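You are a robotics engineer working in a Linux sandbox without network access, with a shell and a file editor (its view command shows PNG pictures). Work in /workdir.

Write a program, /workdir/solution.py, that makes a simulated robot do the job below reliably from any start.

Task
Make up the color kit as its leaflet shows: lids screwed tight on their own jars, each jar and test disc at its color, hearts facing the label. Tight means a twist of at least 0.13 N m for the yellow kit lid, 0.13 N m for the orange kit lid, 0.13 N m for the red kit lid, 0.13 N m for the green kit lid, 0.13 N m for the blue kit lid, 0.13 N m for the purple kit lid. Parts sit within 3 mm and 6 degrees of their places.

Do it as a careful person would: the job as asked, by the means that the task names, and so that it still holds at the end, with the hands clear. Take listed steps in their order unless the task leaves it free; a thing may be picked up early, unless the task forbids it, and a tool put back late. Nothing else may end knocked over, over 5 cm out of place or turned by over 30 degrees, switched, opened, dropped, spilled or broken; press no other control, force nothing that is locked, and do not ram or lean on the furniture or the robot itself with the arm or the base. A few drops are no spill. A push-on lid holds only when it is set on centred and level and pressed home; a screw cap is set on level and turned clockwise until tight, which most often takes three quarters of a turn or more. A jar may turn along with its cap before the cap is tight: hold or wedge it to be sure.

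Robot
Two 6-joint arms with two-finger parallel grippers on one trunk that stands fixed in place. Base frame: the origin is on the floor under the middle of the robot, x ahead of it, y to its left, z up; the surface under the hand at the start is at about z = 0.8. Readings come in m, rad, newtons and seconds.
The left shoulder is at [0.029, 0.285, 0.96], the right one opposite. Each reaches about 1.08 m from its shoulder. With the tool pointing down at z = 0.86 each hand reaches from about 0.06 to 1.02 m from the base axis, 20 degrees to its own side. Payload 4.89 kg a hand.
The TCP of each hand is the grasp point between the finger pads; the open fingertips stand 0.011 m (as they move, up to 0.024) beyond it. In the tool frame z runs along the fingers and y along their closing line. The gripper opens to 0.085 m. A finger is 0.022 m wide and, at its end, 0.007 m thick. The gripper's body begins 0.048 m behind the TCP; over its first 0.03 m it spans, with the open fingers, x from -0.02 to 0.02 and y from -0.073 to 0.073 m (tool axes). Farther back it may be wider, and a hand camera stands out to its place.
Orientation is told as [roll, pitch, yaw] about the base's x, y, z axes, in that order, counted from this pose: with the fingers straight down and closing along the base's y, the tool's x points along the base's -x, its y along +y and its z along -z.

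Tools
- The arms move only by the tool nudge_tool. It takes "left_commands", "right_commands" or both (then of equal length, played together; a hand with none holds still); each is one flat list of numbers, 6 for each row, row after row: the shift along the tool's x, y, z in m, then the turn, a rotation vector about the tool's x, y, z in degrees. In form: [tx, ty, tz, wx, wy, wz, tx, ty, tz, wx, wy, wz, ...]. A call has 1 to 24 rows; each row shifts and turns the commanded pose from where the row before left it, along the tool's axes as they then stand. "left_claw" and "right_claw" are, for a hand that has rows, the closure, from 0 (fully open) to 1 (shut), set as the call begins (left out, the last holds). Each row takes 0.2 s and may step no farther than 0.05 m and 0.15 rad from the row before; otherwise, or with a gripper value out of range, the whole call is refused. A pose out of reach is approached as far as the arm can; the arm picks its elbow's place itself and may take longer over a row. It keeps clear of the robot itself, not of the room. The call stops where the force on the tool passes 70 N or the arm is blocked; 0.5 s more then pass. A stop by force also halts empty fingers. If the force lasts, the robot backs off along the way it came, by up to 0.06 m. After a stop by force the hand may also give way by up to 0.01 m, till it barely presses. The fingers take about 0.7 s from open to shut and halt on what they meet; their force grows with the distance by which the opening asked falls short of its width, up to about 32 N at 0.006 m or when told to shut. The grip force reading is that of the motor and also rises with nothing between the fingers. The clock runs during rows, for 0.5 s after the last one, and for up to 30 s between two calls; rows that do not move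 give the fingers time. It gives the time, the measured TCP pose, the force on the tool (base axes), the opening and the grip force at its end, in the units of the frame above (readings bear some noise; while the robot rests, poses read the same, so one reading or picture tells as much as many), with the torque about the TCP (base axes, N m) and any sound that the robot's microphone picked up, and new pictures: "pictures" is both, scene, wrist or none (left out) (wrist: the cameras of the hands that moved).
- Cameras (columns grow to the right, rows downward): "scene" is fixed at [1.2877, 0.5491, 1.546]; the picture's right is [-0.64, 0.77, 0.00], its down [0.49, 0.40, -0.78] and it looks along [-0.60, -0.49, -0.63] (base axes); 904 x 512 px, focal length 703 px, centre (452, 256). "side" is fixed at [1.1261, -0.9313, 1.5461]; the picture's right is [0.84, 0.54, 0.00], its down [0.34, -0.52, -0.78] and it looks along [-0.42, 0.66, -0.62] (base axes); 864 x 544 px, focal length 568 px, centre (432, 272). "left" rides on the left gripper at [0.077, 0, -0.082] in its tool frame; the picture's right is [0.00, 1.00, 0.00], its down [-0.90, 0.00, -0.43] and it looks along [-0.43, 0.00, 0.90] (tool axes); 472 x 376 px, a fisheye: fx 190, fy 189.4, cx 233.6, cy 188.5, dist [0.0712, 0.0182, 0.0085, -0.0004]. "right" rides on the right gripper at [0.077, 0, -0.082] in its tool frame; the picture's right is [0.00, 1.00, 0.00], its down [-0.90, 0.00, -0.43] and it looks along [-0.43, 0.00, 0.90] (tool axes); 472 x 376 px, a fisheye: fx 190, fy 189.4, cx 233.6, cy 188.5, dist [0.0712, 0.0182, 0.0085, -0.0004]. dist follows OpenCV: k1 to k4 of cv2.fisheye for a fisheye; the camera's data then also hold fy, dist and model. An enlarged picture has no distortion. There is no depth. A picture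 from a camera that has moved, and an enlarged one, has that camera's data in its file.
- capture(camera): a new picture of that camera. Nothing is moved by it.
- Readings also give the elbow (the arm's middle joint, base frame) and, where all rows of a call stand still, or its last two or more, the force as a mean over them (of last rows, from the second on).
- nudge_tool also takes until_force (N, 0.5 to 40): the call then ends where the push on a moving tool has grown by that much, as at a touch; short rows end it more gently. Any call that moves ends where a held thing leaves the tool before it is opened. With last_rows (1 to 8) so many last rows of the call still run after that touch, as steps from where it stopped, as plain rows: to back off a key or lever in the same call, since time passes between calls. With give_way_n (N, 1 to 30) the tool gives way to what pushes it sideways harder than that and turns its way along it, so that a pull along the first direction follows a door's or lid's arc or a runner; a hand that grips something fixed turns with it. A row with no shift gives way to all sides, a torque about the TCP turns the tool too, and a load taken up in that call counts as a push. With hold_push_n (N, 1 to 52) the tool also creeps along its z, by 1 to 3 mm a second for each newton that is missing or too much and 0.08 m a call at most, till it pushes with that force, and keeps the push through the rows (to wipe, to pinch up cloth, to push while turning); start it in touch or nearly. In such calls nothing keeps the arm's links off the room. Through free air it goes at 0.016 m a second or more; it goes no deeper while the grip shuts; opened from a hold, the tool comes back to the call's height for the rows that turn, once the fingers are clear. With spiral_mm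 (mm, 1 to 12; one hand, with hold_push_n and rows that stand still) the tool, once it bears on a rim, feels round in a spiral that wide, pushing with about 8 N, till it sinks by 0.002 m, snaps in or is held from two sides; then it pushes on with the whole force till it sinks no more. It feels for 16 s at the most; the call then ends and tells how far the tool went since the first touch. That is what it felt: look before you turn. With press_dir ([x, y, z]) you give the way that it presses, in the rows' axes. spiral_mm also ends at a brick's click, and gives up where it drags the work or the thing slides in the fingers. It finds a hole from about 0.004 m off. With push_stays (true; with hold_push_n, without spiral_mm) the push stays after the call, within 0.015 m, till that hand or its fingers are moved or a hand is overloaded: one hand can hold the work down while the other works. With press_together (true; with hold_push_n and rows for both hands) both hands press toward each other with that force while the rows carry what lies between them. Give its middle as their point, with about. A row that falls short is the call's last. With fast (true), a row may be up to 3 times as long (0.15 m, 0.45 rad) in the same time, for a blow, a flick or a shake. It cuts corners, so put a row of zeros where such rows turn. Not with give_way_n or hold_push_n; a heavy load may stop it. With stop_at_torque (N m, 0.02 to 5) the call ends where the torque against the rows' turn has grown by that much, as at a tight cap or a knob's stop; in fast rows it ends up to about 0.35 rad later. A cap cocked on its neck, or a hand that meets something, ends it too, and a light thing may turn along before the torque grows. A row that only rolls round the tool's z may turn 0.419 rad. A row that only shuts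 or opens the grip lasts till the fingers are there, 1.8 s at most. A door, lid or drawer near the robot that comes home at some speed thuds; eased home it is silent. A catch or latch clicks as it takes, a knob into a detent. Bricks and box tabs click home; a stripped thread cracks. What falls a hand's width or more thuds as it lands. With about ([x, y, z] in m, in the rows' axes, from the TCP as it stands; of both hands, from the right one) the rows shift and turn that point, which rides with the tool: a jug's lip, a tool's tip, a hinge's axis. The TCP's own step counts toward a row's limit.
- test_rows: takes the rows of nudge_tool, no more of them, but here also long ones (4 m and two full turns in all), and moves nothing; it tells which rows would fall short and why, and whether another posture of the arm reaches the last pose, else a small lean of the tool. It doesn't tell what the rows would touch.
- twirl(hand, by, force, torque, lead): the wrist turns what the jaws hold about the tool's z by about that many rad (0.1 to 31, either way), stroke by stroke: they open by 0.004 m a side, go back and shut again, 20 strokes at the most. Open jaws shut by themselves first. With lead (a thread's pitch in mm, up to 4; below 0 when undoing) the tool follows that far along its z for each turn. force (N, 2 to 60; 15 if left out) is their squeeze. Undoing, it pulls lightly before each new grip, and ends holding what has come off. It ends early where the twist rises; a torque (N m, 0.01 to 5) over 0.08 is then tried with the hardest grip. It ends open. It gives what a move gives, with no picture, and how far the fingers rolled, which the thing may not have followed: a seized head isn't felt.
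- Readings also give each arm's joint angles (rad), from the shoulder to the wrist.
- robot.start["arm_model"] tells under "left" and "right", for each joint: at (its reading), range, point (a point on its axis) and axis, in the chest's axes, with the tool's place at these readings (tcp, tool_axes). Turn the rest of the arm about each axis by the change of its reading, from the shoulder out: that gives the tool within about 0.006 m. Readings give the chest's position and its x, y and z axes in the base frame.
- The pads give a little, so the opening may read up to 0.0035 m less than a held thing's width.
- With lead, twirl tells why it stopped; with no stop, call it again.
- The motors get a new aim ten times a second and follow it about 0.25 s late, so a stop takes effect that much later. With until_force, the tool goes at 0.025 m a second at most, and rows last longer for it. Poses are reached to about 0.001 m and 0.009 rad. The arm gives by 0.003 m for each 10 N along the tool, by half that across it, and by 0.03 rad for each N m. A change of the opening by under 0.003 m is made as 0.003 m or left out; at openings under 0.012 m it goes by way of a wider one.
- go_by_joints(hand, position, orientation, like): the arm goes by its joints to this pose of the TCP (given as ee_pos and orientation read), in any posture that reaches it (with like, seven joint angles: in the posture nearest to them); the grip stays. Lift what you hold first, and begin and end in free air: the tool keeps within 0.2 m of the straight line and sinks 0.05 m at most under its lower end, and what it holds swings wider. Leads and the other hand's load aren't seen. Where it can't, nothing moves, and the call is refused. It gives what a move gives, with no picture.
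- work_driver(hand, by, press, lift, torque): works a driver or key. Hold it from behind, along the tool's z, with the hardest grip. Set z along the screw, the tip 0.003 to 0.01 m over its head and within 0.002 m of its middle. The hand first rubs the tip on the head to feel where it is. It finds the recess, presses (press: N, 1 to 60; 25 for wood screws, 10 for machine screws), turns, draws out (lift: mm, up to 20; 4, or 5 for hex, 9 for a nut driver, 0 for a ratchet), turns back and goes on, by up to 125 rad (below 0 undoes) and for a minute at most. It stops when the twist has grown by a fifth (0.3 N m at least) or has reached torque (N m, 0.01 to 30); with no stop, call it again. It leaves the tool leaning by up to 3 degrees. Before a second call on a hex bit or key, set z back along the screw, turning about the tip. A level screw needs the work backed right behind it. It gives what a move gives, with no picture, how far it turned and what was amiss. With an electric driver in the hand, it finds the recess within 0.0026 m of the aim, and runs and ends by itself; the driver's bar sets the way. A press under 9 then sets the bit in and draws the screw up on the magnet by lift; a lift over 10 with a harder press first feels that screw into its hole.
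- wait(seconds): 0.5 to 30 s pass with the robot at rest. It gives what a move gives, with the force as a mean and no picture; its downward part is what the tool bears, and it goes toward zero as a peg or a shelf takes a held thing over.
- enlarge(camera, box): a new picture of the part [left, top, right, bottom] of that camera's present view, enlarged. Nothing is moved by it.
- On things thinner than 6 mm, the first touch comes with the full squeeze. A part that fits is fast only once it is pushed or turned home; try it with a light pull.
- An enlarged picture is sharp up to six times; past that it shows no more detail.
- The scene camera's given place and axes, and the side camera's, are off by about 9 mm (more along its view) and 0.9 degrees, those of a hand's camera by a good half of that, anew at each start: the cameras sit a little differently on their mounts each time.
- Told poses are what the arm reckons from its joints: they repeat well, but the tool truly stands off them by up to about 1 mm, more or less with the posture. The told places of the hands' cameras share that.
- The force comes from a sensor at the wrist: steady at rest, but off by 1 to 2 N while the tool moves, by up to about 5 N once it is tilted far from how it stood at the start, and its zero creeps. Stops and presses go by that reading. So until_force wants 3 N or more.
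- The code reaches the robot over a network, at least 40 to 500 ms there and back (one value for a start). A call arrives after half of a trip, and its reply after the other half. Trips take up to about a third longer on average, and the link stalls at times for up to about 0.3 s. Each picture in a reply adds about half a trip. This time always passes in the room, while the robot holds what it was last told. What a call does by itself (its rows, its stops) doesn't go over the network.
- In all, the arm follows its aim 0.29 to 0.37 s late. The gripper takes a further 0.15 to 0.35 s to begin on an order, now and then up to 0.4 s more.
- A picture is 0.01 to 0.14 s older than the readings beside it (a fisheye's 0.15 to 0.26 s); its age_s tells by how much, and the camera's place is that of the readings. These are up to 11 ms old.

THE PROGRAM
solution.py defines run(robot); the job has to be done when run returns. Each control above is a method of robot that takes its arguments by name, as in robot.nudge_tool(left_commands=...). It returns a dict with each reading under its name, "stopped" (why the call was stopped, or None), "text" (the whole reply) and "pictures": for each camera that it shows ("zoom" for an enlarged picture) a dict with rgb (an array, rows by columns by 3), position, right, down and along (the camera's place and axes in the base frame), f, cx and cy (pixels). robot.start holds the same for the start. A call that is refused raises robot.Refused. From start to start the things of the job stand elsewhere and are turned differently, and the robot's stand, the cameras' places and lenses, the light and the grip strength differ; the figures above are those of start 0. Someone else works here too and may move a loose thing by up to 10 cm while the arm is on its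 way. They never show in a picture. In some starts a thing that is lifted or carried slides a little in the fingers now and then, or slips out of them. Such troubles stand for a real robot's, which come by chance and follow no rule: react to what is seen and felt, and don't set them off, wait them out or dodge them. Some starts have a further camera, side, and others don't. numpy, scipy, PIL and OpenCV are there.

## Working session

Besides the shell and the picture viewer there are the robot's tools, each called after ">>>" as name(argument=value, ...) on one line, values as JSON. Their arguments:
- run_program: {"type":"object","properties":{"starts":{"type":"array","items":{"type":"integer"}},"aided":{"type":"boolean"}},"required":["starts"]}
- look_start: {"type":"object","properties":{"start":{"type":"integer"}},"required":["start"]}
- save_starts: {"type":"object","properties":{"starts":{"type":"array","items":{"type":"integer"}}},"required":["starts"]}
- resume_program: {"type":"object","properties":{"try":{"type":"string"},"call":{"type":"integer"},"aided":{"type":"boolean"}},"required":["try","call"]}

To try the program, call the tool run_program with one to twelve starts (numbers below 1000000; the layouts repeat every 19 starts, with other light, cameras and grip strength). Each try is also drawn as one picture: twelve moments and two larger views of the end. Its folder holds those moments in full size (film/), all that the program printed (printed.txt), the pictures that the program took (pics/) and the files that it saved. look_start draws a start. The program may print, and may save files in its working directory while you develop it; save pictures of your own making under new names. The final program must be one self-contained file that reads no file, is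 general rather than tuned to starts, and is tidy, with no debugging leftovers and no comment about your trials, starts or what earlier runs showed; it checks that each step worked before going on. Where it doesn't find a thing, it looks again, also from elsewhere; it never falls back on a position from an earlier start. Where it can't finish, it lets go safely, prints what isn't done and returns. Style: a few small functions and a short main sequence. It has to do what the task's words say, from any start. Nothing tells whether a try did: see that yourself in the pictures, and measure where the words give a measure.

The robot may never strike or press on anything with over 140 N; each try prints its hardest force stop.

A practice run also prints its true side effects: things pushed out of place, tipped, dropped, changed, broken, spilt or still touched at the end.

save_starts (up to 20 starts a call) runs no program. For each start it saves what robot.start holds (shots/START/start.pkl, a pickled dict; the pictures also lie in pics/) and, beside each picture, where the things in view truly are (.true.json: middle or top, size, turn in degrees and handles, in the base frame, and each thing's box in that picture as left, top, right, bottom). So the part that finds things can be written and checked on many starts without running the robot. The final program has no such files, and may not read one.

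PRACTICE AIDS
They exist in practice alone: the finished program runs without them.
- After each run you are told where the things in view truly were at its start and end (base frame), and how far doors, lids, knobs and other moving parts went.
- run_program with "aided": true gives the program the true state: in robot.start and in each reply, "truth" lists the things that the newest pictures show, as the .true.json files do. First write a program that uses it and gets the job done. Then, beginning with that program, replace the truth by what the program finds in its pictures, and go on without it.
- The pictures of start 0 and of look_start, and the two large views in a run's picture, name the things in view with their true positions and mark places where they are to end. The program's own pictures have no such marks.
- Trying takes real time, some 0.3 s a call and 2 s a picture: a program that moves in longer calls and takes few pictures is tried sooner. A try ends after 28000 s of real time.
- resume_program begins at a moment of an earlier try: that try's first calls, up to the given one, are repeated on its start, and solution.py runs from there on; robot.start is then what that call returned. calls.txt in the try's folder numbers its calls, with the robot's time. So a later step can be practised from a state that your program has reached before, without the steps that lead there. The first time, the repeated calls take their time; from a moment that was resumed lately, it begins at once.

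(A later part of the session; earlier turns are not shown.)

```bash
cd /workdir; cat > dev/core.py <<'E'
"""Makes up the color kit as its leaflet shows: jars, lids, test discs, graphite block, bottle."""
import itertools

import cv2
import numpy as np
from scipy.optimize import least_squares
from scipy.spatial.transform import Rotation

UP = np.array([0.0, 0.0, 1.0])
TOOL_DOWN = np.diag([-1.0, 1.0, -1.0])
CAMERA_IN_TOOL = np.array([0.077, 0.0, -0.082])
FULL_OPENING = 0.085

# Hue from, hue to (degrees) and least saturation of each color, after white balance.
HUES = {'purple': (262, 325, 0.2), 'blue': (214, 245, 0.3), 'green': (85, 155, 0.22),
        'red': (-14, 13, 0.45), 'orange': (20, 39, 0.56), 'yellow': (42, 68, 0.4)}
LABEL_RGB = {'purple': (115, 72, 128), 'blue': (70, 92, 175), 'green': (72, 135, 70),
             'red': (195, 58, 50), 'orange': (235, 135, 40), 'yellow': (222, 190, 62)}

# The rack's frame lies in the middle of its top; x points from a label to its jar.
RACK_HALF = np.array([0.085, 0.116])
POCKETS = {'purple': (-0.025, -0.028), 'blue': (-0.025, 0.028), 'green': (-0.025, 0.084),
           'red': (0.0535, -0.028), 'orange': (0.0535, 0.028), 'yellow': (0.0535, 0.084)}
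LABEL_FROM_POCKET, SLOT_FROM_POCKET = -0.0477, -0.0367
LABEL_HALF = np.array([0.006, 0.022])
BOTTLE_POCKET, BLOCK_POCKET = (0.0475, -0.0885), (-0.030, -0.0885)


class Trouble(Exception):
    """A step did not work out."""


# ---------------------------------------------------------------- geometry

def unit(v):
    return v / np.linalg.norm(v)


def turn(rotvec):
    return Rotation.from_rotvec(rotvec).as_matrix()


def heading(angle):
    return np.array([np.cos(angle), np.sin(angle), 0.0])


def wrap(angle, period=2 * np.pi):
    return (angle + period / 2) % period - period / 2


def lean_to(axis):
    """The shortest rotation vector that takes the vertical to this axis."""
    normal = np.cross(UP, axis)
    return normal / max(np.linalg.norm(normal), 1e-9) * np.arccos(np.clip(axis[2], -1, 1))


def tool_axes(yaw, lean=(0, 0, 0)):
    return turn(lean) @ turn(yaw * UP) @ TOOL_DOWN


def tip_reach(opening):
    """How far the fingertips stand beyond the TCP: they swing on an arc as they shut."""
    return np.sqrt(0.0575 ** 2 - (opening / 2 - 0.0055) ** 2) - 0.0335


# ---------------------------------------------------------------- pictures

class View:
    """A hand camera's picture, white-balanced, with the camera's corrected place."""

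    def __init__(self, picture, gains, mount):
        self.data = picture
        self.rgb = np.clip(picture['rgb'] * (gains / 255), 0, 1).astype(np.float32)
        self.remount(mount)

    def remount(self, mount):
        told = np.array([self.data[k] for k in ('right', 'down', 'along')]).T
        self.origin = self.data['position'] + told @ mount[:3]
        self.axes = told @ turn(mount[3:])
        return self

    def project(self, points):
        c = self.data
        d = (np.asarray(points) - self.origin) @ self.axes
        if 'dist' in c:
            r = np.maximum(np.hypot(d[..., 0], d[..., 1]), 1e-9)
            angle = np.arctan2(r, d[..., 2])
            scale = angle * np.polyval(np.r_[c['dist'][::-1], 1], angle ** 2) / r
        else:
            scale = 1 / np.maximum(d[..., 2], 1e-3)
        return d[..., :2] * scale[..., None] * [c['f'], c.get('fy', c['f'])] + [c['cx'] - 0.5, c['cy'] - 0.5]

    def pixels(self, uv):
        uv = uv.astype(np.float32)
        return cv2.remap(self.rgb, uv[..., 0], uv[..., 1], cv2.INTER_LINEAR)

    def sample(self, points):
        return self.pixels(self.project(points))


def white_balance(picture):
    """Channel gains that make the table, the commonest near-neutral surface, gray."""
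    points = level_grid((0.72, 0.1, 0.8), (0.28, 0.5), 0.004)
    rgb = cv2.blur(View(picture, np.ones(3), np.zeros(6)).sample(points), (2, 2)).reshape(-1, 3)
    chroma = np.log(rgb[(rgb.min(1) > 0.2) & (rgb.max(1) < 0.96)])
    chroma -= chroma.mean(1, keepdims=True)
    gray = np.zeros(3)
    for radius in (0.3, 0.15, 0.1, 0.06, 0.04):
        near = np.linalg.norm(chroma - gray, axis=1) < radius
        if near.any():
            gray = np.median(chroma[near], 0)
    return np.exp(-gray)


def level_grid(centre, half, step, yaw=0.0):
    """Points of a level rectangle; rows run along its x, columns along its y."""
    x, y = (np.arange(-round(h / step), round(h / step) + 1) * step for h in half)
    return centre + x[:, None, None] * heading(yaw) + y[None, :, None] * heading(yaw + np.pi / 2)


def color_mask(rgb, color):
    hue, saturation, value = cv2.split(cv2.cvtColor(rgb, cv2.COLOR_RGB2HSV))
    low, high, least = HUES[color]
    bright = value > (0.4 if color in ('orange', 'yellow') else 0.15)
    return ((hue - low) % 360 < high - low) & (saturation > least) & bright


def blobs(mask, points, least, most):
    """Middles of the mask's patches whose pixel count lies in this range."""
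    _, _, stats, middles = cv2.connectedComponentsWithStats(mask.astype(np.uint8))
    return [points[round(v), round(u)] for (u, v), area in zip(middles[1:], stats[1:, 4]) if least < area < most]


# ---------------------------------------------------------------- the rack

class Rack:
    def __init__(self, centre, yaw):
        self.centre, self.yaw = np.array(centre, float), yaw

    def point(self, x, y, z=0.0):
        return self.centre + turn(self.yaw * UP) @ [x, y, z]

    def beside(self, color, offset=0.0, z=0.0):
        """A point on the line through a color's label, slot and pocket."""
        return self.point(POCKETS[color][0] + offset, POCKETS[color][1], z)

    def label(self, color):
        return self.beside(color, LABEL_FROM_POCKET)

    def distance(self, points):
        local = ((points - self.centre) @ turn(self.yaw * UP))[..., :2]
        return np.linalg.norm(np.maximum(np.abs(local) - RACK_HALF, 0), axis=-1)


def spot_rack(view, top):
    """The rack's rough place, from the pattern that the colored halves of its labels make."""
    points = level_grid((0.62, 0.0, top), (0.3, 0.4), 0.001)
    rgb = view.sample(points)
    found = {c: [complex(*p[:2]) for p in blobs(color_mask(rgb, c), points, 60, 450)] for c in POCKETS}
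    model = {c: complex(x + LABEL_FROM_POCKET, y - LABEL_HALF[1] / 2) for c, (x, y) in POCKETS.items()}
    best = []
    for a, b in itertools.combinations(POCKETS, 2):
        for p, q in itertools.product(found[a], found[b]):
            spin = (q - p) / (model[b] - model[a])
            if abs(abs(spin) - 1) < 0.08:
                pairs = [(model[c], r) for c in POCKETS for r in found[c]
                         if abs(p + spin * (model[c] - model[a]) - r) < 0.006]
                best = max(best, pairs, key=len)
    if len(best) < 4:
        return None
    model, seen = np.array(best).T
    yaw = np.angle(np.vdot(model - model.mean(), seen - seen.mean()))
    centre = seen.mean() - np.exp(1j * yaw) * model.mean()
    return Rack((centre.real, centre.imag, top), yaw)


def read_labels(view, rack, search):
    """Pixels of the middles of those labels that show whole, within search of their expected places."""
    step, margin, marks = 0.0002, 0.002, {}
    for color in POCKETS:
        local = level_grid(np.zeros(3), LABEL_HALF + margin, step)
        inside = np.clip((LABEL_HALF - np.abs(local[..., :2])) / step + 0.5, 0, 1).prod(-1, keepdims=True)
        white = np.clip(local[..., 1:2] / step + 0.5, 0, 1)
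        face = white * (190, 190, 190) + (1 - white) * LABEL_RGB[color]
        template = cv2.GaussianBlur(np.float32(inside * face + (1 - inside) * (100, 76, 62)), (0, 0), 1.5)
        patch = view.sample(level_grid(rack.label(color), LABEL_HALF + margin + search, step, rack.yaw))
        match = cv2.matchTemplate(patch, template, cv2.TM_CCOEFF_NORMED)
        i, j = np.unravel_index(match.argmax(), match.shape)
        if match[i, j] > 0.75 and 0 < i < len(match) - 1 and 0 < j < len(match) - 1:
            fine = [(a - c) / (2 * (a - 2 * b + c)) for a, b, c in (match[i - 1:i + 2, j], match[i, j - 1:j + 2])]
            shift = (np.array([i, j]) + fine - len(match) // 2) * step
            marks[color] = view.project(rack.label(color) + turn(rack.yaw * UP) @ [*shift, 0])
    return marks


def label_errors(view, rack, marks):
    """How far the seen labels lie from the rack's, in mm."""
    points = np.array([rack.label(color) for color in marks])
    depth = (points - view.origin) @ view.axes[:, 2]
    return ((view.project(points) - list(marks.values())) * depth[:, None] * 1000 / view.data['f']).ravel()


def fit_mount(views, rack):
    """The camera's true seat on the hand, and the rack's place, from pictures of the labels."""
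    def errors(x):
        guess = Rack((x[0], x[1], rack.centre[2]), x[2])
        seen = [label_errors(view.remount(x[3:]), guess, marks) for view, marks in sightings if marks]
        return np.concatenate(seen + [x[3:6] / 0.05, x[6:] / 0.1])

    x = np.r_[rack.centre[:2], rack.yaw, np.zeros(6)]
    for search in (0.02, 0.004):
        rack = Rack((x[0], x[1], rack.centre[2]), x[2])
        sightings = [(view, read_labels(view.remount(x[3:]), rack, search)) for view in views]
        if sum(len(marks) >= 4 for _, marks in sightings) < 3:
            raise Trouble('the labels of the rack are not in sight')
        fit = least_squares(errors, x, loss='soft_l1', f_scale=0.5, x_scale=0.01)
        x = fit.x
    return x[3:], Rack((x[0], x[1], rack.centre[2]), x[2]), np.sqrt(np.mean(fit.fun ** 2))


# ---------------------------------------------------------------- an arm

class Arm:
    """One arm with its gripper and camera. A pose is a place, a yaw and a lean from the vertical."""

    def __init__(self, robot, side, readings):
        self.robot, self.side, self.readings = robot, side, readings
        self.sign = 1 if side == 'left' else -1
        self.gains = white_balance(robot.start['pictures'][side])
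        self.mount = np.zeros(6)

    def call(self, tool, **args):
        reply = getattr(self.robot, tool)(**args)
        self.readings.update(reply)
        return reply

    def read(self, name):
        return np.array(self.readings[f'{self.side}_{name}'])

    @property
    def place(self):
        return self.read('ee_pos')

    @property
    def axes(self):
        return Rotation.from_euler('xyz', self.read('orientation')).as_matrix() @ TOOL_DOWN

    @property
    def lean(self):
        return lean_to(-self.axes[:, 2])

    @property
    def yaw(self):
        """The yaw as the wrist is wound, so it may pass half a turn."""
        joints = self.read('joint angles')
        wound = self.sign * (joints[6] - joints[0])
        back = -(turn(-self.lean) @ self.axes)[:, 0]
        return wound + wrap(np.arctan2(back[1], back[0]) - wound)

    def play(self, rows, opening=None, **options):
        """Runs rows, in as many calls as they need; returns why they were stopped, or None."""
        if opening is not None:
            options[f'{self.side}_claw'] = float(np.clip(1 - opening / FULL_OPENING, 0, 1))
        for first in range(0, len(rows), 24):
            options[f'{self.side}_commands'] = np.ravel(rows[first:first + 24]).astype(float).tolist()
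            stopped = self.call('nudge_tool', **options)['stopped']
            if stopped:
                return stopped
        return None

    def rows_through(self, poses, step, swing):
        rows, axes = [], self.axes
        last = np.r_[self.place, self.yaw, self.lean]
        for pose in poses:
            change = np.r_[pose] - last
            length = max(np.linalg.norm(change[:3]) / step, (abs(change[3]) + np.linalg.norm(change[4:])) / swing)
            count = max(1, int(np.ceil(length)))
            for _ in range(count):
                last = last + change / count
                ahead = tool_axes(last[3], last[4:])
                rows.append(np.r_[axes.T @ change[:3] / count, Rotation.from_matrix(axes.T @ ahead).as_rotvec(True)])
                axes = ahead
        return rows

    def move(self, *poses, opening=None, settle=0):
        rows = self.rows_through(poses, 0.045, 0.3) + [np.zeros(6)] * settle
        return self.play(rows, opening, fast=bool(np.linalg.norm(np.array(rows)[:, 3:], axis=1).max() > 8.5))

    def feel(self, pose, force, step=0.004):
        return self.play(self.rows_through([pose], step, 0.1), until_force=force)

    def look(self):
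        return View(self.call('capture', camera=self.side)['pictures'][self.side], self.gains, self.mount)

    def zoom(self, points, margin=0.0):
        """An enlarged picture that holds these points and a margin round them."""
        lens = dict(self.robot.start['pictures'][self.side])
        start = Rotation.from_euler('xyz', self.robot.start[f'{self.side}_orientation']).as_matrix() @ TOOL_DOWN
        ride = self.axes @ start.T
        lens.update({k: ride @ lens[k] for k in ('right', 'down', 'along')},
                    position=self.place + self.axes @ CAMERA_IN_TOOL)
        points = np.reshape(points, (-1, 3))
        uv = View(lens, self.gains, self.mount).project(points)
        pad = margin * lens['f'] / np.linalg.norm(points.mean(0) - lens['position'])
        size = np.array(lens['rgb'].shape[1::-1])
        box = np.r_[np.clip(uv.min(0) - pad, 0, size - 40), np.clip(uv.max(0) + pad, 40, size)]
        reply = self.call('enlarge', camera=self.side, box=box.round().astype(int).tolist())
        return View(reply['pictures']['zoom'], self.gains, self.mount)


def pose(place, yaw=0.0, lean=(0.0, 0.0, 0.0)):
    return np.r_[place, yaw, lean]
E
cat > dev/dbg.py <<'E'

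import time, pickle
T0=time.time()
def keep(name,arm,view):
    cv2.imwrite(name+'.png',view.data['rgb'][:,:,::-1])
    pickle.dump(dict(pic=view.data,gains=arm.gains,mount=arm.mount,side=arm.side,readings={k:v for k,v in arm.readings.items() if k not in('pictures','arm_model')}),open(name+'.pkl','wb'))
    return view
def truth(arm,name): return [t for t in arm.readings['truth'] if t['name']==name][0]
def show(arm,tag):
    l=arm.readings;h=arm.side
    print(tag,'rt%.0f'%(time.time()-T0),l['clock'],l[h+'_ee_pos'],l[h+'_orientation'],'F',l[h+'_force'],'T',l[h+'_torque'],'w',l[h+'_gripper_width'],'|',(l['stopped'] or '')[:90],[x[:150] for x in l['text'].split('\n') if not x.startswith(('left_','right_','left j','right j','chest','clock','stopped'))])
E
cat > dev/t1.py <<'E'
import sys,json; sys.path.insert(0,'/workdir/dev')
from core import *
import pickle
for s in range(19):
    st=pickle.load(open(f'shots/{s}/start.pkl','rb'))
    th={t['name']:t for t in json.load(open(f'shots/{s}/pics/000_scene.true.json'))['things']}['color kit rack']
    o=[]
    for h in ('left','right'):
        p=st['pictures'][h]; g=white_balance(p); r=spot_rack(View(p,g,np.zeros(6)),0.821)
        o.append((g.round(2).tolist(),None if r is None else (((r.centre-th['centre'])[:2]*1000).round().tolist(),round(float(np.degrees(wrap(r.yaw-np.radians(th['yaw']+90)))),1))))
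    print(s,o)
E
python3 dev/t1.py
```

```text
0 [([1.0, 1.0, 1.0], ([0.0, -2.0], 0.2)), ([0.9800000190734863, 1.0099999904632568, 1.0199999809265137], ([-6.0, -0.0], -0.6))]
1 [([1.0700000524520874, 1.0, 0.9399999976158142], ([1.0, -7.0], 0.0)), ([1.0199999809265137, 1.0, 0.9700000286102295], ([8.0, -14.0], -0.8))]
2 [([0.9800000190734863, 1.0199999809265137, 1.0], ([-1.0, 4.0], -0.3)), ([0.9900000095367432, 1.0099999904632568, 1.0], ([-5.0, 9.0], 0.2))]
3 [([1.0299999713897705, 1.0, 0.9800000190734863], ([-2.0, -0.0], -0.7)), ([0.9800000190734863, 1.0099999904632568, 1.0199999809265137], ([2.0, 8.0], -0.3))]
4 [([0.9900000095367432, 1.0, 1.0099999904632568], ([-1.0, -4.0], -1.1)), ([0.9399999976158142, 1.0099999904632568, 1.0499999523162842], ([-3.0, -7.0], -0.4))]
5 [([0.9800000190734863, 1.0099999904632568, 1.0199999809265137], ([-5.0, 0.0], 0.6)), ([0.9599999785423279, 1.0099999904632568, 1.0299999713897705], ([-1.0, -7.0], 0.5))]
6 [([0.8899999856948853, 1.0199999809265137, 1.1100000143051147], ([-0.0, -4.0], 0.6)), ([0.9800000190734863, 1.0, 1.0199999809265137], ([4.0, 9.0], -0.8))]
7 [([0.9800000190734863, 1.0099999904632568, 1.0199999809265137], ([5.0, 8.0], -0.6)), ([0.9800000190734863, 1.0199999809265137, 1.0], ([-6.0, -8.0], -0.9))]
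8 [([1.0199999809265137, 1.0199999809265137, 0.9599999785423279], ([-4.0, 0.0], -0.6)), ([1.0499999523162842, 1.0099999904632568, 0.9399999976158142], ([-3.0, 2.0], 0.3))]
9 [([1.0299999713897705, 1.0, 0.9700000286102295], ([5.0, -6.0], -0.0)), ([0.9900000095367432, 1.0099999904632568, 1.0], ([-3.0, -9.0], 0.1))]
10 [([1.0, 1.0199999809265137, 0.9900000095367432], ([-3.0, -3.0], -0.4)), ([1.0099999904632568, 1.0099999904632568, 0.9900000095367432], ([5.0, -13.0], -0.6))]
11 [([1.0299999713897705, 1.0199999809265137, 0.949999988079071], ([3.0, 2.0], 0.6)), ([1.0, 1.0299999713897705, 0.9700000286102295], ([5.0, 0.0], -0.2))]
12 [([1.0199999809265137, 1.0099999904632568, 0.9700000286102295], ([8.0, -1.0], -0.6)), ([1.0499999523162842, 1.0099999904632568, 0.9399999976158142], ([-4.0, -6.0], -0.6))]
13 [([0.9900000095367432, 1.0099999904632568, 1.0], ([-1.0, 0.0], -0.1)), ([1.0099999904632568, 1.0099999904632568, 0.9800000190734863], ([-2.0, -5.0], 0.1))]
14 [([0.9900000095367432, 1.0, 1.0099999904632568], ([5.0, 1.0], -0.6)), ([0.9900000095367432, 1.0, 1.0199999809265137], ([-7.0, -6.0], -1.2))]
15 [([0.9800000190734863, 1.0099999904632568, 1.0099999904632568], ([-3.0, -9.0], -0.0)), ([0.9800000190734863, 1.0099999904632568, 1.0099999904632568], ([-4.0, 3.0], -0.4))]
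16 [([1.0299999713897705, 1.0099999904632568, 0.9700000286102295], ([2.0, -3.0], -0.5)), ([0.9800000190734863, 0.9900000095367432, 1.0299999713897705], ([-8.0, -11.0], -0.2))]
17 [([0.949999988079071, 1.0099999904632568, 1.0499999523162842], ([-8.0, -2.0], -0.9)), ([1.0099999904632568, 1.0, 0.9800000190734863], ([-0.0, -14.0], -0.8))]
18 [([1.059999942779541, 0.9900000095367432, 0.949999988079071], ([4.0, 2.0], 0.1)), ([1.059999942779541, 1.0, 0.9399999976158142], ([1.0, 4.0], 0.5))]
```

```bash
cd /workdir; cat > dev/e2.py <<'E'
def rough(view,rack):
    pts=level_grid(rack.centre,(0.25,0.55),0.001); rgb=view.sample(pts); out=[]
    sat=cv2.cvtColor(rgb,cv2.COLOR_RGB2HSV)[...,1]
    for c in POCKETS:
        m=color_mask(rgb,c)&(rack.distance(pts)>0.002)
        m=cv2.morphologyEx(m.astype(np.uint8),cv2.MORPH_CLOSE,cv2.getStructuringElement(cv2.MORPH_ELLIPSE,(19,19)))
        for p in blobs(m,pts,500,1500): out.append((c,p))
    return out
def run(robot):
    rd=dict(robot.start); arms={s:Arm(robot,s,rd) for s in('left','right')}
    L,R=arms['left'],arms['right']
    rack=spot_rack(View(robot.start['pictures']['left'],L.gains,L.mount),0.821)
    th={t['name']:t for t in robot.start['truth']}
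    def park(a): a.move(pose([*a.place[:2],1.11],a.yaw),pose([0.48,rack.centre[1]+a.sign*0.36,1.11]),opening=0.085)
    park(R)
    for a in (L,R):
        s=a.side[0]
        mid=rack.point(-0.033,0.028); views=[]
        a.move(pose([*mid[:2],1.08]))
        for k,(yaw,z) in enumerate([(0,1.02),(90,0.90),(0,0.90),(-90,0.90),(-45,0.88),(45,0.94)]):
            y=np.radians(yaw); a.move(pose(np.r_[(mid+0.047*heading(y))[:2],z],y),settle=1)
            views.append(keep(f'{s}cal{k}',a,a.zoom([rack.label(c) for c in POCKETS],0.035)))
        a.mount,rack,rms=fit_mount(views[:4],rack); print(s,a.mount.round(4),rack.centre,np.degrees(rack.yaw),rms,th['color kit rack'])
        a.move(pose(rack.point(0.017,-0.064,0.04),rack.yaw),opening=0.0); a.feel(pose(rack.point(0.017,-0.064,0.01),rack.yaw),4); show(a,'touch')
        a.move(pose(rack.point(0.017,-0.064,0.1),rack.yaw),pose(rack.centre+[0.085,0.26 if a is L else -0.18,0.23]),opening=0.085,settle=1)
        v=keep(f'{s}survey',a,a.look()); show(a,'survey')
        bl=rough(v,rack)
        print([(c,p.round(3).tolist()) for c,p in bl])
        a.move(pose([*a.place[:2],0.95]),opening=0.055)
        def closeup(name,p,yaw=0,z=0.895,off=(0,0,0)):
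            a.move(pose(np.r_[p[:2],z]+off,yaw),settle=1); keep(name,a,a.zoom(p,0.04))
        for k,(c,p) in enumerate(bl):
            d=p-rack.centre
            if a is L and d[1]>0.1 and abs(d[0])<0.16 or a is R and -0.32<d[1]<-0.1 and d[0]<-0.03:
                closeup(f'{s}thing{k}_{c}',p)
        if a is R:
            for c in POCKETS:
                p=np.array(th[c+' test disc']['centre']); closeup(f'disc_{c}',p,z=0.915,off=(-0.02,0,0))
            p=np.array(th['graphite block']['centre']); closeup('block',p,-np.pi/2,0.93,(0,0.05,0))
            p=np.array(th['green kit bottle']['centre']); closeup('bottle',p,-np.pi/2,0.95,(0,0.06,0))
            keep('leaf0',a,a.look())
            p=np.array(th['green test disc']['centre'])+[0.115,0.005,0]; closeup('decoy',p,-np.pi/2,0.95,(0,0.06,0))
            keep('leaf1',a,a.look())
            a.move(pose(rack.centre+[-0.12,-0.2,0.2],-np.pi/2),settle=1); keep('leaf2',a,a.look())
            a.move(pose(rack.centre+[0.05,-0.2,0.36],-np.pi/2),settle=1); keep('leaf3',a,a.look())
        else: park(a)
        show(a,'done')
E
cat dev/core.py dev/dbg.py dev/e2.py > solution.py
```

```text
(no output)
```

>>> run_program(starts=[0,6,10,15], aided=true)

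```text
start 0: the program crashed; ended at 81 s after 51 calls; force stops 0; side effects: none; picture: runs/011_start0/film.png
truly, at the start (base frame, m): color kit rack middle [0.627, 0.05, 0.813], turned -90.0 degrees; yellow kit jar middle [0.647, 0.31, 0.82], turned 30.0 degrees; yellow test disc middle [0.638, -0.233, 0.826], turned -90.0 degrees; orange kit jar middle [0.726, 0.208, 0.82], turned 29.0 degrees; orange test disc middle [0.698, -0.233, 0.826], turned -90.0 degrees; red kit jar middle [0.627, 0.375, 0.82], turned -90.0 degrees; red test disc middle [0.638, -0.123, 0.826], turned -90.0 degrees; green kit jar middle [0.745, 0.378, 0.817], turned -7.0 degrees; green test disc middle [0.698, -0.178, 0.826], turned -90.0 degrees; blue kit jar middle [0.627, 0.231, 0.82], turned -90.0 degrees; blue test disc middle [0.698, -0.123, 0.826], turned -90.0 degrees; purple kit jar middle [0.738, 0.291, 0.819], turned -59.0 degrees; purple test disc middle [0.638, -0.178, 0.826], turned -90.0 degrees; green kit bottle middle [0.725, -0.311, 0.834], turned -45.0 degrees; graphite block middle [0.587, -0.302, 0.812], turned -87.0 degrees; yellow kit lid middle [0.511, -0.111, 0.809], turned 4.0 degrees
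truly, at the end (base frame, m): color kit rack middle [0.611, 0.076, 0.813], turned -90.0 degrees; yellow kit jar middle [0.647, 0.31, 0.82], turned 30.0 degrees; yellow test disc middle [0.638, -0.233, 0.826], turned -90.0 degrees; orange kit jar middle [0.726, 0.208, 0.82], turned 29.0 degrees; orange test disc middle [0.698, -0.233, 0.826], turned -90.0 degrees; red kit jar middle [0.627, 0.375, 0.82], turned -90.0 degrees; red test disc middle [0.638, -0.123, 0.826], turned -90.0 degrees; green kit jar middle [0.746, 0.378, 0.817], turned -7.0 degrees; green test disc middle [0.698, -0.178, 0.826], turned -90.0 degrees; blue kit jar middle [0.627, 0.231, 0.82], turned -90.0 degrees; blue test disc middle [0.698, -0.123, 0.826], turned -90.0 degrees; purple kit jar middle [0.738, 0.291, 0.819], turned -59.0 degrees; purple test disc middle [0.638, -0.178, 0.826], turned -90.0 degrees; green kit bottle middle [0.725, -0.311, 0.834], turned -45.0 degrees; graphite block middle [0.587, -0.302, 0.812], turned -87.0 degrees; yellow kit lid middle [0.511, -0.111, 0.809], turned 4.0 degrees
l [-0.0007  0.002  -0.0076 -0.0001  0.0119  0.0071] [0.6276945  0.05029521 0.821     ] 0.39138754614885024 0.1343896008246427 {'name': 'color kit rack', 'centre': [0.627, 0.05, 0.813], 'size': [0.232, 0.17, 0.015], 'yaw': -90.0, 'tilt': 0, 'foot_top_z': [0.806, 0.821]}
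touch rt47 26.3 [0.6454, -0.0133, 0.8448] [0.0, 0.005, 0.002] F [-0.3, 0.3, 1.0] T [-0.01, 0.02, 0.01] w 0.0 | stopped in row 7 (left hand): the force on the tool changed by as much as was asked; the c []
survey rt55 29.6 [0.7099, 0.3104, 1.0514] [-0.002, -0.009, 0.0] F [-0.4, -0.4, -0.4] T [0.07, -0.06, -0.01] w 0.0853 |  ['taken']
[('purple', [0.738, 0.292, 0.821]), ('blue', [0.513, 0.312, 0.821]), ('blue', [0.628, 0.23, 0.821]), ('green', [0.514, 0.225, 0.821]), ('green', [0.729, -0.293, 0.821]), ('green', [0.744, 0.378, 0.821]), ('green', [0.824, -0.161, 0.821]), ('red', [0.628, 0.376, 0.821]), ('orange', [0.559, 0.404, 0.821]), ('orange', [0.727, 0.209, 0.821]), ('yellow', [0.648, 0.31, 0.821])]
done rt100 60.5 [0.4794, 0.4095, 1.1102] [-0.003, -0.007, 0.002] F [-0.1, -0.2, 0.1] T [0.03, 0.01, -0.01] w 0.0853 |  []
Traceback (most recent call last):
  File "solution.py", line 346, in run
    a.mount,rack,rms=fit_mount(views[:4],rack); print(s,a.mount.round(4),rack.centre,np.degrees(rack.yaw),rms,th['color kit rack'])
                     ~~~~~~~~~^^^^^^^^^^^^^^^^
  File "solution.py", line 215, in fit_mount
    raise Trouble('the labels of the rack are not in sight')
<run_path>.Trouble: the labels of the rack are not in sight

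start 6: the program ran to its end; ended at 90 s after 86 calls; force stops 0; side effects: none; picture: runs/011_start6/film.png
truly, at the start (base frame, m): color kit rack middle [0.527, -0.05, 0.813], turned -90.0 degrees; yellow kit jar middle [0.535, 0.23, 0.82], turned 127.0 degrees; yellow test disc middle [0.538, -0.333, 0.826], turned -90.0 degrees; orange kit jar middle [0.637, 0.13, 0.819], turned -96.0 degrees; orange test disc middle [0.598, -0.333, 0.826], turned -90.0 degrees; red kit jar middle [0.548, 0.325, 0.82], turned 156.0 degrees; red test disc middle [0.538, -0.223, 0.826], turned -90.0 degrees; green kit jar middle [0.613, 0.312, 0.82], turned 93.0 degrees; green test disc middle [0.598, -0.278, 0.826], turned -90.0 degrees; blue kit jar middle [0.527, 0.131, 0.82], turned -90.0 degrees; blue test disc middle [0.598, -0.223, 0.826], turned -90.0 degrees; purple kit jar middle [0.625, 0.222, 0.82], turned -163.0 degrees; purple test disc middle [0.538, -0.278, 0.826], turned -90.0 degrees; green kit bottle middle [0.587, -0.398, 0.834], turned -90.0 degrees; graphite block middle [0.487, -0.402, 0.812], turned -87.0 degrees; yellow kit lid middle [0.409, -0.221, 0.808], turned 80.0 degrees
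truly, at the end (base frame, m): color kit rack middle [0.554, -0.063, 0.813], turned -90.0 degrees; yellow kit jar middle [0.535, 0.23, 0.82], turned 127.0 degrees; yellow test disc middle [0.538, -0.333, 0.826], turned -90.0 degrees; orange kit jar middle [0.637, 0.13, 0.819], turned -96.0 degrees; orange test disc middle [0.598, -0.333, 0.826], turned -90.0 degrees; red kit jar middle [0.548, 0.325, 0.82], turned 156.0 degrees; red test disc middle [0.538, -0.223, 0.826], turned -90.0 degrees; green kit jar middle [0.613, 0.312, 0.82], turned 93.0 degrees; green test disc middle [0.598, -0.278, 0.826], turned -90.0 degrees; blue kit jar middle [0.527, 0.131, 0.82], turned -90.0 degrees; blue test disc middle [0.598, -0.223, 0.826], turned -90.0 degrees; purple kit jar middle [0.625, 0.222, 0.82], turned -163.0 degrees; purple test disc middle [0.538, -0.278, 0.826], turned -90.0 degrees; green kit bottle middle [0.587, -0.398, 0.834], turned -90.0 degrees; graphite block middle [0.487, -0.402, 0.812], turned -87.0 degrees; yellow kit lid middle [0.409, -0.221, 0.808], turned 80.0 degrees
l [ 0.0006 -0.0004 -0.0044 -0.0042  0.0121  0.0065] [ 0.5270335  -0.04839626  0.821     ] 0.43349215165272664 0.13864190340262023 {'name': 'color kit rack', 'centre': [0.527, -0.05, 0.813], 'size': [0.232, 0.17, 0.015], 'yaw': -90.0, 'tilt': 0, 'foot_top_z': [0.806, 0.821]}
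touch rt35 19.5 [0.5442, -0.1126, 0.8447] [-0.003, -0.005, 0.011] F [0.1, 0.2, 0.2] T [-0.02, 0.03, -0.01] w 0.0 | stopped in row 7 (left hand): the force on the tool changed by as much as was asked; the c []
survey rt41 22.4 [0.6152, 0.2111, 1.0512] [0.0, 0.003, 0.0] F [-0.3, -0.1, -0.8] T [0.02, -0.05, -0.02] w 0.0852 |  ['taken']
[('purple', [0.625, 0.224, 0.821]), ('blue', [0.461, 0.204, 0.821]), ('blue', [0.527, 0.132, 0.821]), ('green', [0.438, 0.126, 0.821]), ('green', [0.612, 0.314, 0.821]), ('green', [0.722, -0.259, 0.821]), ('red', [0.547, 0.326, 0.821]), ('orange', [0.447, 0.339, 0.821]), ('orange', [0.634, 0.134, 0.821]), ('yellow', [0.534, 0.231, 0.821])]
done rt75 42.2 [0.479, 0.311, 1.1104] [0.0, -0.005, 0.005] F [-0.1, 0.6, -0.5] T [-0.1, -0.01, 0.0] w 0.0852 |  []
r [ 0.0011 -0.0027  0.0008  0.0038 -0.0089 -0.0085] [ 0.52666811 -0.04906524  0.821     ] 0.05342506585195753 0.1482675635773783 {'name': 'color kit rack', 'centre': [0.527, -0.05, 0.813], 'size': [0.232, 0.17, 0.015], 'yaw': -90.0, 'tilt': 0, 'foot_top_z': [0.806, 0.821]}
touch rt113 60.7 [0.5441, -0.1133, 0.8446] [-0.005, 0.007, 0.002] F [0.1, 0.3, 0.9] T [-0.06, 0.03, 0.01] w 0.0 | stopped in row 6 (right hand): the force on the tool changed by as much as was asked; the  []
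survey rt118 63.0 [0.6101, -0.2289, 1.0512] [0.0, -0.003, 0.003] F [0.3, 0.1, -0.2] T [-0.03, 0.04, 0.0] w 0.0848 |  ['taken']
[('purple', [0.44, -0.28, 0.821]), ('purple', [0.625, 0.219, 0.821]), ('blue', [0.461, 0.193, 0.821]), ('blue', [0.528, 0.131, 0.821]), ('green', [0.438, 0.116, 0.821]), ('green', [0.586, -0.394, 0.821]), ('green', [0.612, 0.306, 0.821]), ('red', [0.462, -0.353, 0.821]), ('red', [0.548, 0.321, 0.821]), ('orange', [0.634, 0.126, 0.821]), ('yellow', [0.412, -0.22, 0.821]), ('yellow', [0.536, 0.231, 0.821])]
done rt163 90.0 [0.5773, -0.2492, 1.1804] [-0.007, 0.004, -1.571] F [0.4, -0.3, -0.3] T [0.02, 0.07, 0.03] w 0.0548 |  ['taken']

start 10: the program ran to its end; ended at 91 s after 86 calls; force stops 0; side effects: none; picture: runs/011_start10/film.png
truly, at the start (base frame, m): color kit rack middle [0.571, 0.056, 0.813], turned -89.0 degrees; yellow kit jar middle [0.568, 0.309, 0.82], turned -89.0 degrees; yellow test disc middle [0.585, -0.227, 0.826], turned -89.0 degrees; orange kit jar middle [0.679, 0.237, 0.819], turned 94.0 degrees; orange test disc middle [0.645, -0.226, 0.826], turned -89.0 degrees; red kit jar middle [0.564, 0.428, 0.82], turned 18.0 degrees; red test disc middle [0.583, -0.117, 0.826], turned -89.0 degrees; green kit jar middle [0.635, 0.382, 0.82], turned -89.0 degrees; green test disc middle [0.644, -0.171, 0.826], turned -89.0 degrees; blue kit jar middle [0.569, 0.237, 0.82], turned -89.0 degrees; blue test disc middle [0.643, -0.116, 0.826], turned -89.0 degrees; purple kit jar middle [0.666, 0.302, 0.82], turned -4.0 degrees; purple test disc middle [0.584, -0.172, 0.826], turned -89.0 degrees; green kit bottle middle [0.718, -0.29, 0.814], turned 90.0 degrees; graphite block middle [0.534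, -0.297, 0.812], turned -86.0 degrees; yellow kit lid middle [0.507, -0.115, 0.811], turned -112.0 degrees
truly, at the end (base frame, m): color kit rack middle [0.571, 0.056, 0.813], turned -89.0 degrees; yellow kit jar middle [0.568, 0.309, 0.82], turned -89.0 degrees; yellow test disc middle [0.585, -0.227, 0.826], turned -89.0 degrees; orange kit jar middle [0.679, 0.237, 0.819], turned 94.0 degrees; orange test disc middle [0.645, -0.226, 0.826], turned -89.0 degrees; red kit jar middle [0.564, 0.428, 0.82], turned 18.0 degrees; red test disc middle [0.583, -0.117, 0.826], turned -89.0 degrees; green kit jar middle [0.636, 0.382, 0.82], turned -89.0 degrees; green test disc middle [0.644, -0.171, 0.826], turned -89.0 degrees; blue kit jar middle [0.569, 0.237, 0.82], turned -89.0 degrees; blue test disc middle [0.643, -0.116, 0.826], turned -89.0 degrees; purple kit jar middle [0.666, 0.302, 0.82], turned -4.0 degrees; purple test disc middle [0.584, -0.172, 0.826], turned -89.0 degrees; green kit bottle middle [0.718, -0.29, 0.814], turned 90.0 degrees; graphite block middle [0.534, -0.297, 0.812], turned -86.0 degrees; yellow kit lid middle [0.507, -0.115, 0.811], turned -112.0 degrees
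l [0.0003 0.0014 0.004  0.0004 0.0038 0.0026] [0.57168751 0.05589414 0.821     ] 0.6720921252791836 0.13308227119258864 {'name': 'color kit rack', 'centre': [0.571, 0.056, 0.813], 'size': [0.232, 0.17, 0.015], 'yaw': -89.0, 'tilt': 0, 'foot_top_z': [0.806, 0.821]}
touch rt33 19.8 [0.5899, -0.007, 0.8446] [0.001, 0.0, 0.012] F [0.0, 0.1, 1.0] T [0.01, -0.02, 0.01] w 0.0 | stopped in row 7 (left hand): the force on the tool changed by as much as was asked; the c []
survey rt39 22.7 [0.6548, 0.3157, 1.0511] [-0.002, -0.002, 0.002] F [0.0, -0.3, -0.2] T [0.05, 0.0, 0.0] w 0.0851 |  ['taken']
[('purple', [0.667, 0.302, 0.821]), ('blue', [0.503, 0.309, 0.821]), ('blue', [0.569, 0.237, 0.821]), ('green', [0.488, 0.244, 0.821]), ('green', [0.638, 0.384, 0.821]), ('green', [0.77, -0.16, 0.821]), ('red', [0.564, 0.429, 0.821]), ('orange', [0.461, 0.435, 0.821]), ('orange', [0.678, 0.238, 0.821]), ('yellow', [0.51, -0.104, 0.821]), ('yellow', [0.569, 0.309, 0.821])]
done rt74 42.8 [0.4796, 0.415, 1.1104] [-0.006, 0.0, 0.0] F [-0.4, -1.1, -0.3] T [0.16, -0.06, 0.0] w 0.0851 |  []
r [ 0.0072 -0.0011 -0.0027  0.0091  0.0034  0.0018] [0.57163394 0.05516448 0.821     ] 0.8756419918663789 0.12121434970205573 {'name': 'color kit rack', 'centre': [0.571, 0.056, 0.813], 'size': [0.232, 0.17, 0.015], 'yaw': -89.0, 'tilt': 0, 'foot_top_z': [0.806, 0.821]}
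touch rt107 61.7 [0.5895, -0.0083, 0.8441] [0.0, 0.0, 0.017] F [1.4, 0.5, 0.9] T [-0.06, 0.17, 0.02] w 0.0 | stopped in row 6 (right hand): the force on the tool changed by as much as was asked; the  []
survey rt114 64.0 [0.6572, -0.1249, 1.0514] [0.001, 0.0, 0.0] F [-0.2, 0.4, 0.1] T [-0.04, -0.02, 0.0] w 0.0851 |  ['taken']
[('purple', [0.509, -0.182, 0.821]), ('purple', [0.665, 0.301, 0.821]), ('blue', [0.501, 0.3, 0.821]), ('blue', [0.568, 0.235, 0.821]), ('green', [0.486, 0.234, 0.821]), ('green', [0.634, 0.377, 0.821]), ('red', [0.51, -0.25, 0.821]), ('red', [0.564, 0.425, 0.821]), ('orange', [0.676, 0.235, 0.821]), ('yellow', [0.509, -0.116, 0.821]), ('yellow', [0.568, 0.307, 0.821])]
done rt163 90.7 [0.6217, -0.145, 1.1817] [-0.002, 0.0, -1.569] F [0.7, -0.5, -0.3] T [0.07, 0.12, 0.01] w 0.0553 |  ['taken']

start 15: the program crashed; ended at 15 s after 14 calls; force stops 0; side effects: none; picture: runs/011_start15/film.png
truly, at the start (base frame, m): color kit rack middle [0.627, -0.05, 0.813], turned -90.0 degrees; yellow kit jar middle [0.639, 0.181, 0.82], turned 31.0 degrees; yellow test disc middle [0.638, -0.333, 0.826], turned -90.0 degrees; orange kit jar middle [0.738, 0.138, 0.819], turned -157.0 degrees; orange test disc middle [0.698, -0.333, 0.826], turned -90.0 degrees; red kit jar middle [0.627, 0.275, 0.82], turned -90.0 degrees; red test disc middle [0.638, -0.223, 0.826], turned -90.0 degrees; green kit jar middle [0.695, 0.325, 0.82], turned 140.0 degrees; green test disc middle [0.698, -0.278, 0.826], turned -90.0 degrees; blue kit jar middle [0.665, 0.105, 0.82], turned -10.0 degrees; blue test disc middle [0.698, -0.223, 0.826], turned -90.0 degrees; purple kit jar middle [0.716, 0.258, 0.82], turned 37.0 degrees; purple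 test disc middle [0.638, -0.278, 0.826], turned -90.0 degrees; green kit bottle middle [0.663, -0.394, 0.834], turned 67.0 degrees; graphite block middle [0.587, -0.402, 0.812], turned -87.0 degrees; yellow kit lid middle [0.561, -0.22, 0.811], turned -113.0 degrees
truly, at the end (base frame, m): color kit rack middle [0.627, -0.05, 0.813], turned -90.0 degrees; yellow kit jar middle [0.639, 0.181, 0.82], turned 31.0 degrees; yellow test disc middle [0.638, -0.333, 0.826], turned -90.0 degrees; orange kit jar middle [0.738, 0.138, 0.819], turned -157.0 degrees; orange test disc middle [0.698, -0.333, 0.826], turned -90.0 degrees; red kit jar middle [0.627, 0.275, 0.82], turned -90.0 degrees; red test disc middle [0.638, -0.223, 0.826], turned -90.0 degrees; green kit jar middle [0.695, 0.325, 0.82], turned 140.0 degrees; green test disc middle [0.698, -0.278, 0.826], turned -90.0 degrees; blue kit jar middle [0.665, 0.105, 0.82], turned -10.0 degrees; blue test disc middle [0.698, -0.223, 0.826], turned -90.0 degrees; purple kit jar middle [0.716, 0.258, 0.82], turned 37.0 degrees; purple test disc middle [0.638, -0.278, 0.826], turned -90.0 degrees; green kit bottle middle [0.663, -0.394, 0.834], turned 67.0 degrees; graphite block middle [0.587, -0.402, 0.812], turned -87.0 degrees; yellow kit lid middle [0.561, -0.22, 0.811], turned -113.0 degrees
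Traceback (most recent call last):
  File "solution.py", line 346, in run
    a.mount,rack,rms=fit_mount(views[:4],rack); print(s,a.mount.round(4),rack.centre,np.degrees(rack.yaw),rms,th['color kit rack'])
                     ~~~~~~~~~^^^^^^^^^^^^^^^^
  File "solution.py", line 215, in fit_mount
    raise Trouble('the labels of the rack are not in sight')
<run_path>.Trouble: the labels of the rack are not in sight
```

```bash
cd /workdir; ls runs; for d in runs/01[1-4]*; do echo $d; grep -v '^\[' $d/printed.txt | cut -c1-230; done
```

```text
002_start3
003_start0
004_start0
005_start2
006_start2
007_start2
008_start2
009_start2
010_start2
011_start0
011_start10
011_start15
011_start6
runs/011_start0
l [-0.0007  0.002  -0.0076 -0.0001  0.0119  0.0071] [0.6276945  0.05029521 0.821     ] 0.39138754614885024 0.1343896008246427 {'name': 'color kit rack', 'centre': [0.627, 0.05, 0.813], 'size': [0.232, 0.17, 0.015], 'yaw': -90.0, '
touch rt47 26.3 [0.6454, -0.0133, 0.8448] [0.0, 0.005, 0.002] F [-0.3, 0.3, 1.0] T [-0.01, 0.02, 0.01] w 0.0 | stopped in row 7 (left hand): the force on the tool changed by as much as was asked; the c []
survey rt55 29.6 [0.7099, 0.3104, 1.0514] [-0.002, -0.009, 0.0] F [-0.4, -0.4, -0.4] T [0.07, -0.06, -0.01] w 0.0853 |  ['taken']
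done rt100 60.5 [0.4794, 0.4095, 1.1102] [-0.003, -0.007, 0.002] F [-0.1, -0.2, 0.1] T [0.03, 0.01, -0.01] w 0.0853 |  []
Traceback (most recent call last):
  File "solution.py", line 346, in run
    a.mount,rack,rms=fit_mount(views[:4],rack); print(s,a.mount.round(4),rack.centre,np.degrees(rack.yaw),rms,th['color kit rack'])
                     ~~~~~~~~~^^^^^^^^^^^^^^^^
  File "solution.py", line 215, in fit_mount
    raise Trouble('the labels of the rack are not in sight')
<run_path>.Trouble: the labels of the rack are not in sight
runs/011_start10
l [0.0003 0.0014 0.004  0.0004 0.0038 0.0026] [0.57168751 0.05589414 0.821     ] 0.6720921252791836 0.13308227119258864 {'name': 'color kit rack', 'centre': [0.571, 0.056, 0.813], 'size': [0.232, 0.17, 0.015], 'yaw': -89.0, 'tilt'
touch rt33 19.8 [0.5899, -0.007, 0.8446] [0.001, 0.0, 0.012] F [0.0, 0.1, 1.0] T [0.01, -0.02, 0.01] w 0.0 | stopped in row 7 (left hand): the force on the tool changed by as much as was asked; the c []
survey rt39 22.7 [0.6548, 0.3157, 1.0511] [-0.002, -0.002, 0.002] F [0.0, -0.3, -0.2] T [0.05, 0.0, 0.0] w 0.0851 |  ['taken']
done rt74 42.8 [0.4796, 0.415, 1.1104] [-0.006, 0.0, 0.0] F [-0.4, -1.1, -0.3] T [0.16, -0.06, 0.0] w 0.0851 |  []
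r [ 0.0072 -0.0011 -0.0027  0.0091  0.0034  0.0018] [0.57163394 0.05516448 0.821     ] 0.8756419918663789 0.12121434970205573 {'name': 'color kit rack', 'centre': [0.571, 0.056, 0.813], 'size': [0.232, 0.17, 0.015], 'yaw': -89.0, 
touch rt107 61.7 [0.5895, -0.0083, 0.8441] [0.0, 0.0, 0.017] F [1.4, 0.5, 0.9] T [-0.06, 0.17, 0.02] w 0.0 | stopped in row 6 (right hand): the force on the tool changed by as much as was asked; the  []
survey rt114 64.0 [0.6572, -0.1249, 1.0514] [0.001, 0.0, 0.0] F [-0.2, 0.4, 0.1] T [-0.04, -0.02, 0.0] w 0.0851 |  ['taken']
done rt163 90.7 [0.6217, -0.145, 1.1817] [-0.002, 0.0, -1.569] F [0.7, -0.5, -0.3] T [0.07, 0.12, 0.01] w 0.0553 |  ['taken']
runs/011_start15
Traceback (most recent call last):
  File "solution.py", line 346, in run
    a.mount,rack,rms=fit_mount(views[:4],rack); print(s,a.mount.round(4),rack.centre,np.degrees(rack.yaw),rms,th['color kit rack'])
                     ~~~~~~~~~^^^^^^^^^^^^^^^^
  File "solution.py", line 215, in fit_mount
    raise Trouble('the labels of the rack are not in sight')
<run_path>.Trouble: the labels of the rack are not in sight
runs/011_start6
l [ 0.0006 -0.0004 -0.0044 -0.0042  0.0121  0.0065] [ 0.5270335  -0.04839626  0.821     ] 0.43349215165272664 0.13864190340262023 {'name': 'color kit rack', 'centre': [0.527, -0.05, 0.813], 'size': [0.232, 0.17, 0.015], 'yaw': -90
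touch rt35 19.5 [0.5442, -0.1126, 0.8447] [-0.003, -0.005, 0.011] F [0.1, 0.2, 0.2] T [-0.02, 0.03, -0.01] w 0.0 | stopped in row 7 (left hand): the force on the tool changed by as much as was asked; the c []
survey rt41 22.4 [0.6152, 0.2111, 1.0512] [0.0, 0.003, 0.0] F [-0.3, -0.1, -0.8] T [0.02, -0.05, -0.02] w 0.0852 |  ['taken']
done rt75 42.2 [0.479, 0.311, 1.1104] [0.0, -0.005, 0.005] F [-0.1, 0.6, -0.5] T [-0.1, -0.01, 0.0] w 0.0852 |  []
r [ 0.0011 -0.0027  0.0008  0.0038 -0.0089 -0.0085] [ 0.52666811 -0.04906524  0.821     ] 0.05342506585195753 0.1482675635773783 {'name': 'color kit rack', 'centre': [0.527, -0.05, 0.813], 'size': [0.232, 0.17, 0.015], 'yaw': -90.
touch rt113 60.7 [0.5441, -0.1133, 0.8446] [-0.005, 0.007, 0.002] F [0.1, 0.3, 0.9] T [-0.06, 0.03, 0.01] w 0.0 | stopped in row 6 (right hand): the force on the tool changed by as much as was asked; the  []
survey rt118 63.0 [0.6101, -0.2289, 1.0512] [0.0, -0.003, 0.003] F [0.3, 0.1, -0.2] T [-0.03, 0.04, 0.0] w 0.0848 |  ['taken']
done rt163 90.0 [0.5773, -0.2492, 1.1804] [-0.007, 0.004, -1.571] F [0.4, -0.3, -0.3] T [0.02, 0.07, 0.03] w 0.0548 |  ['taken']
```

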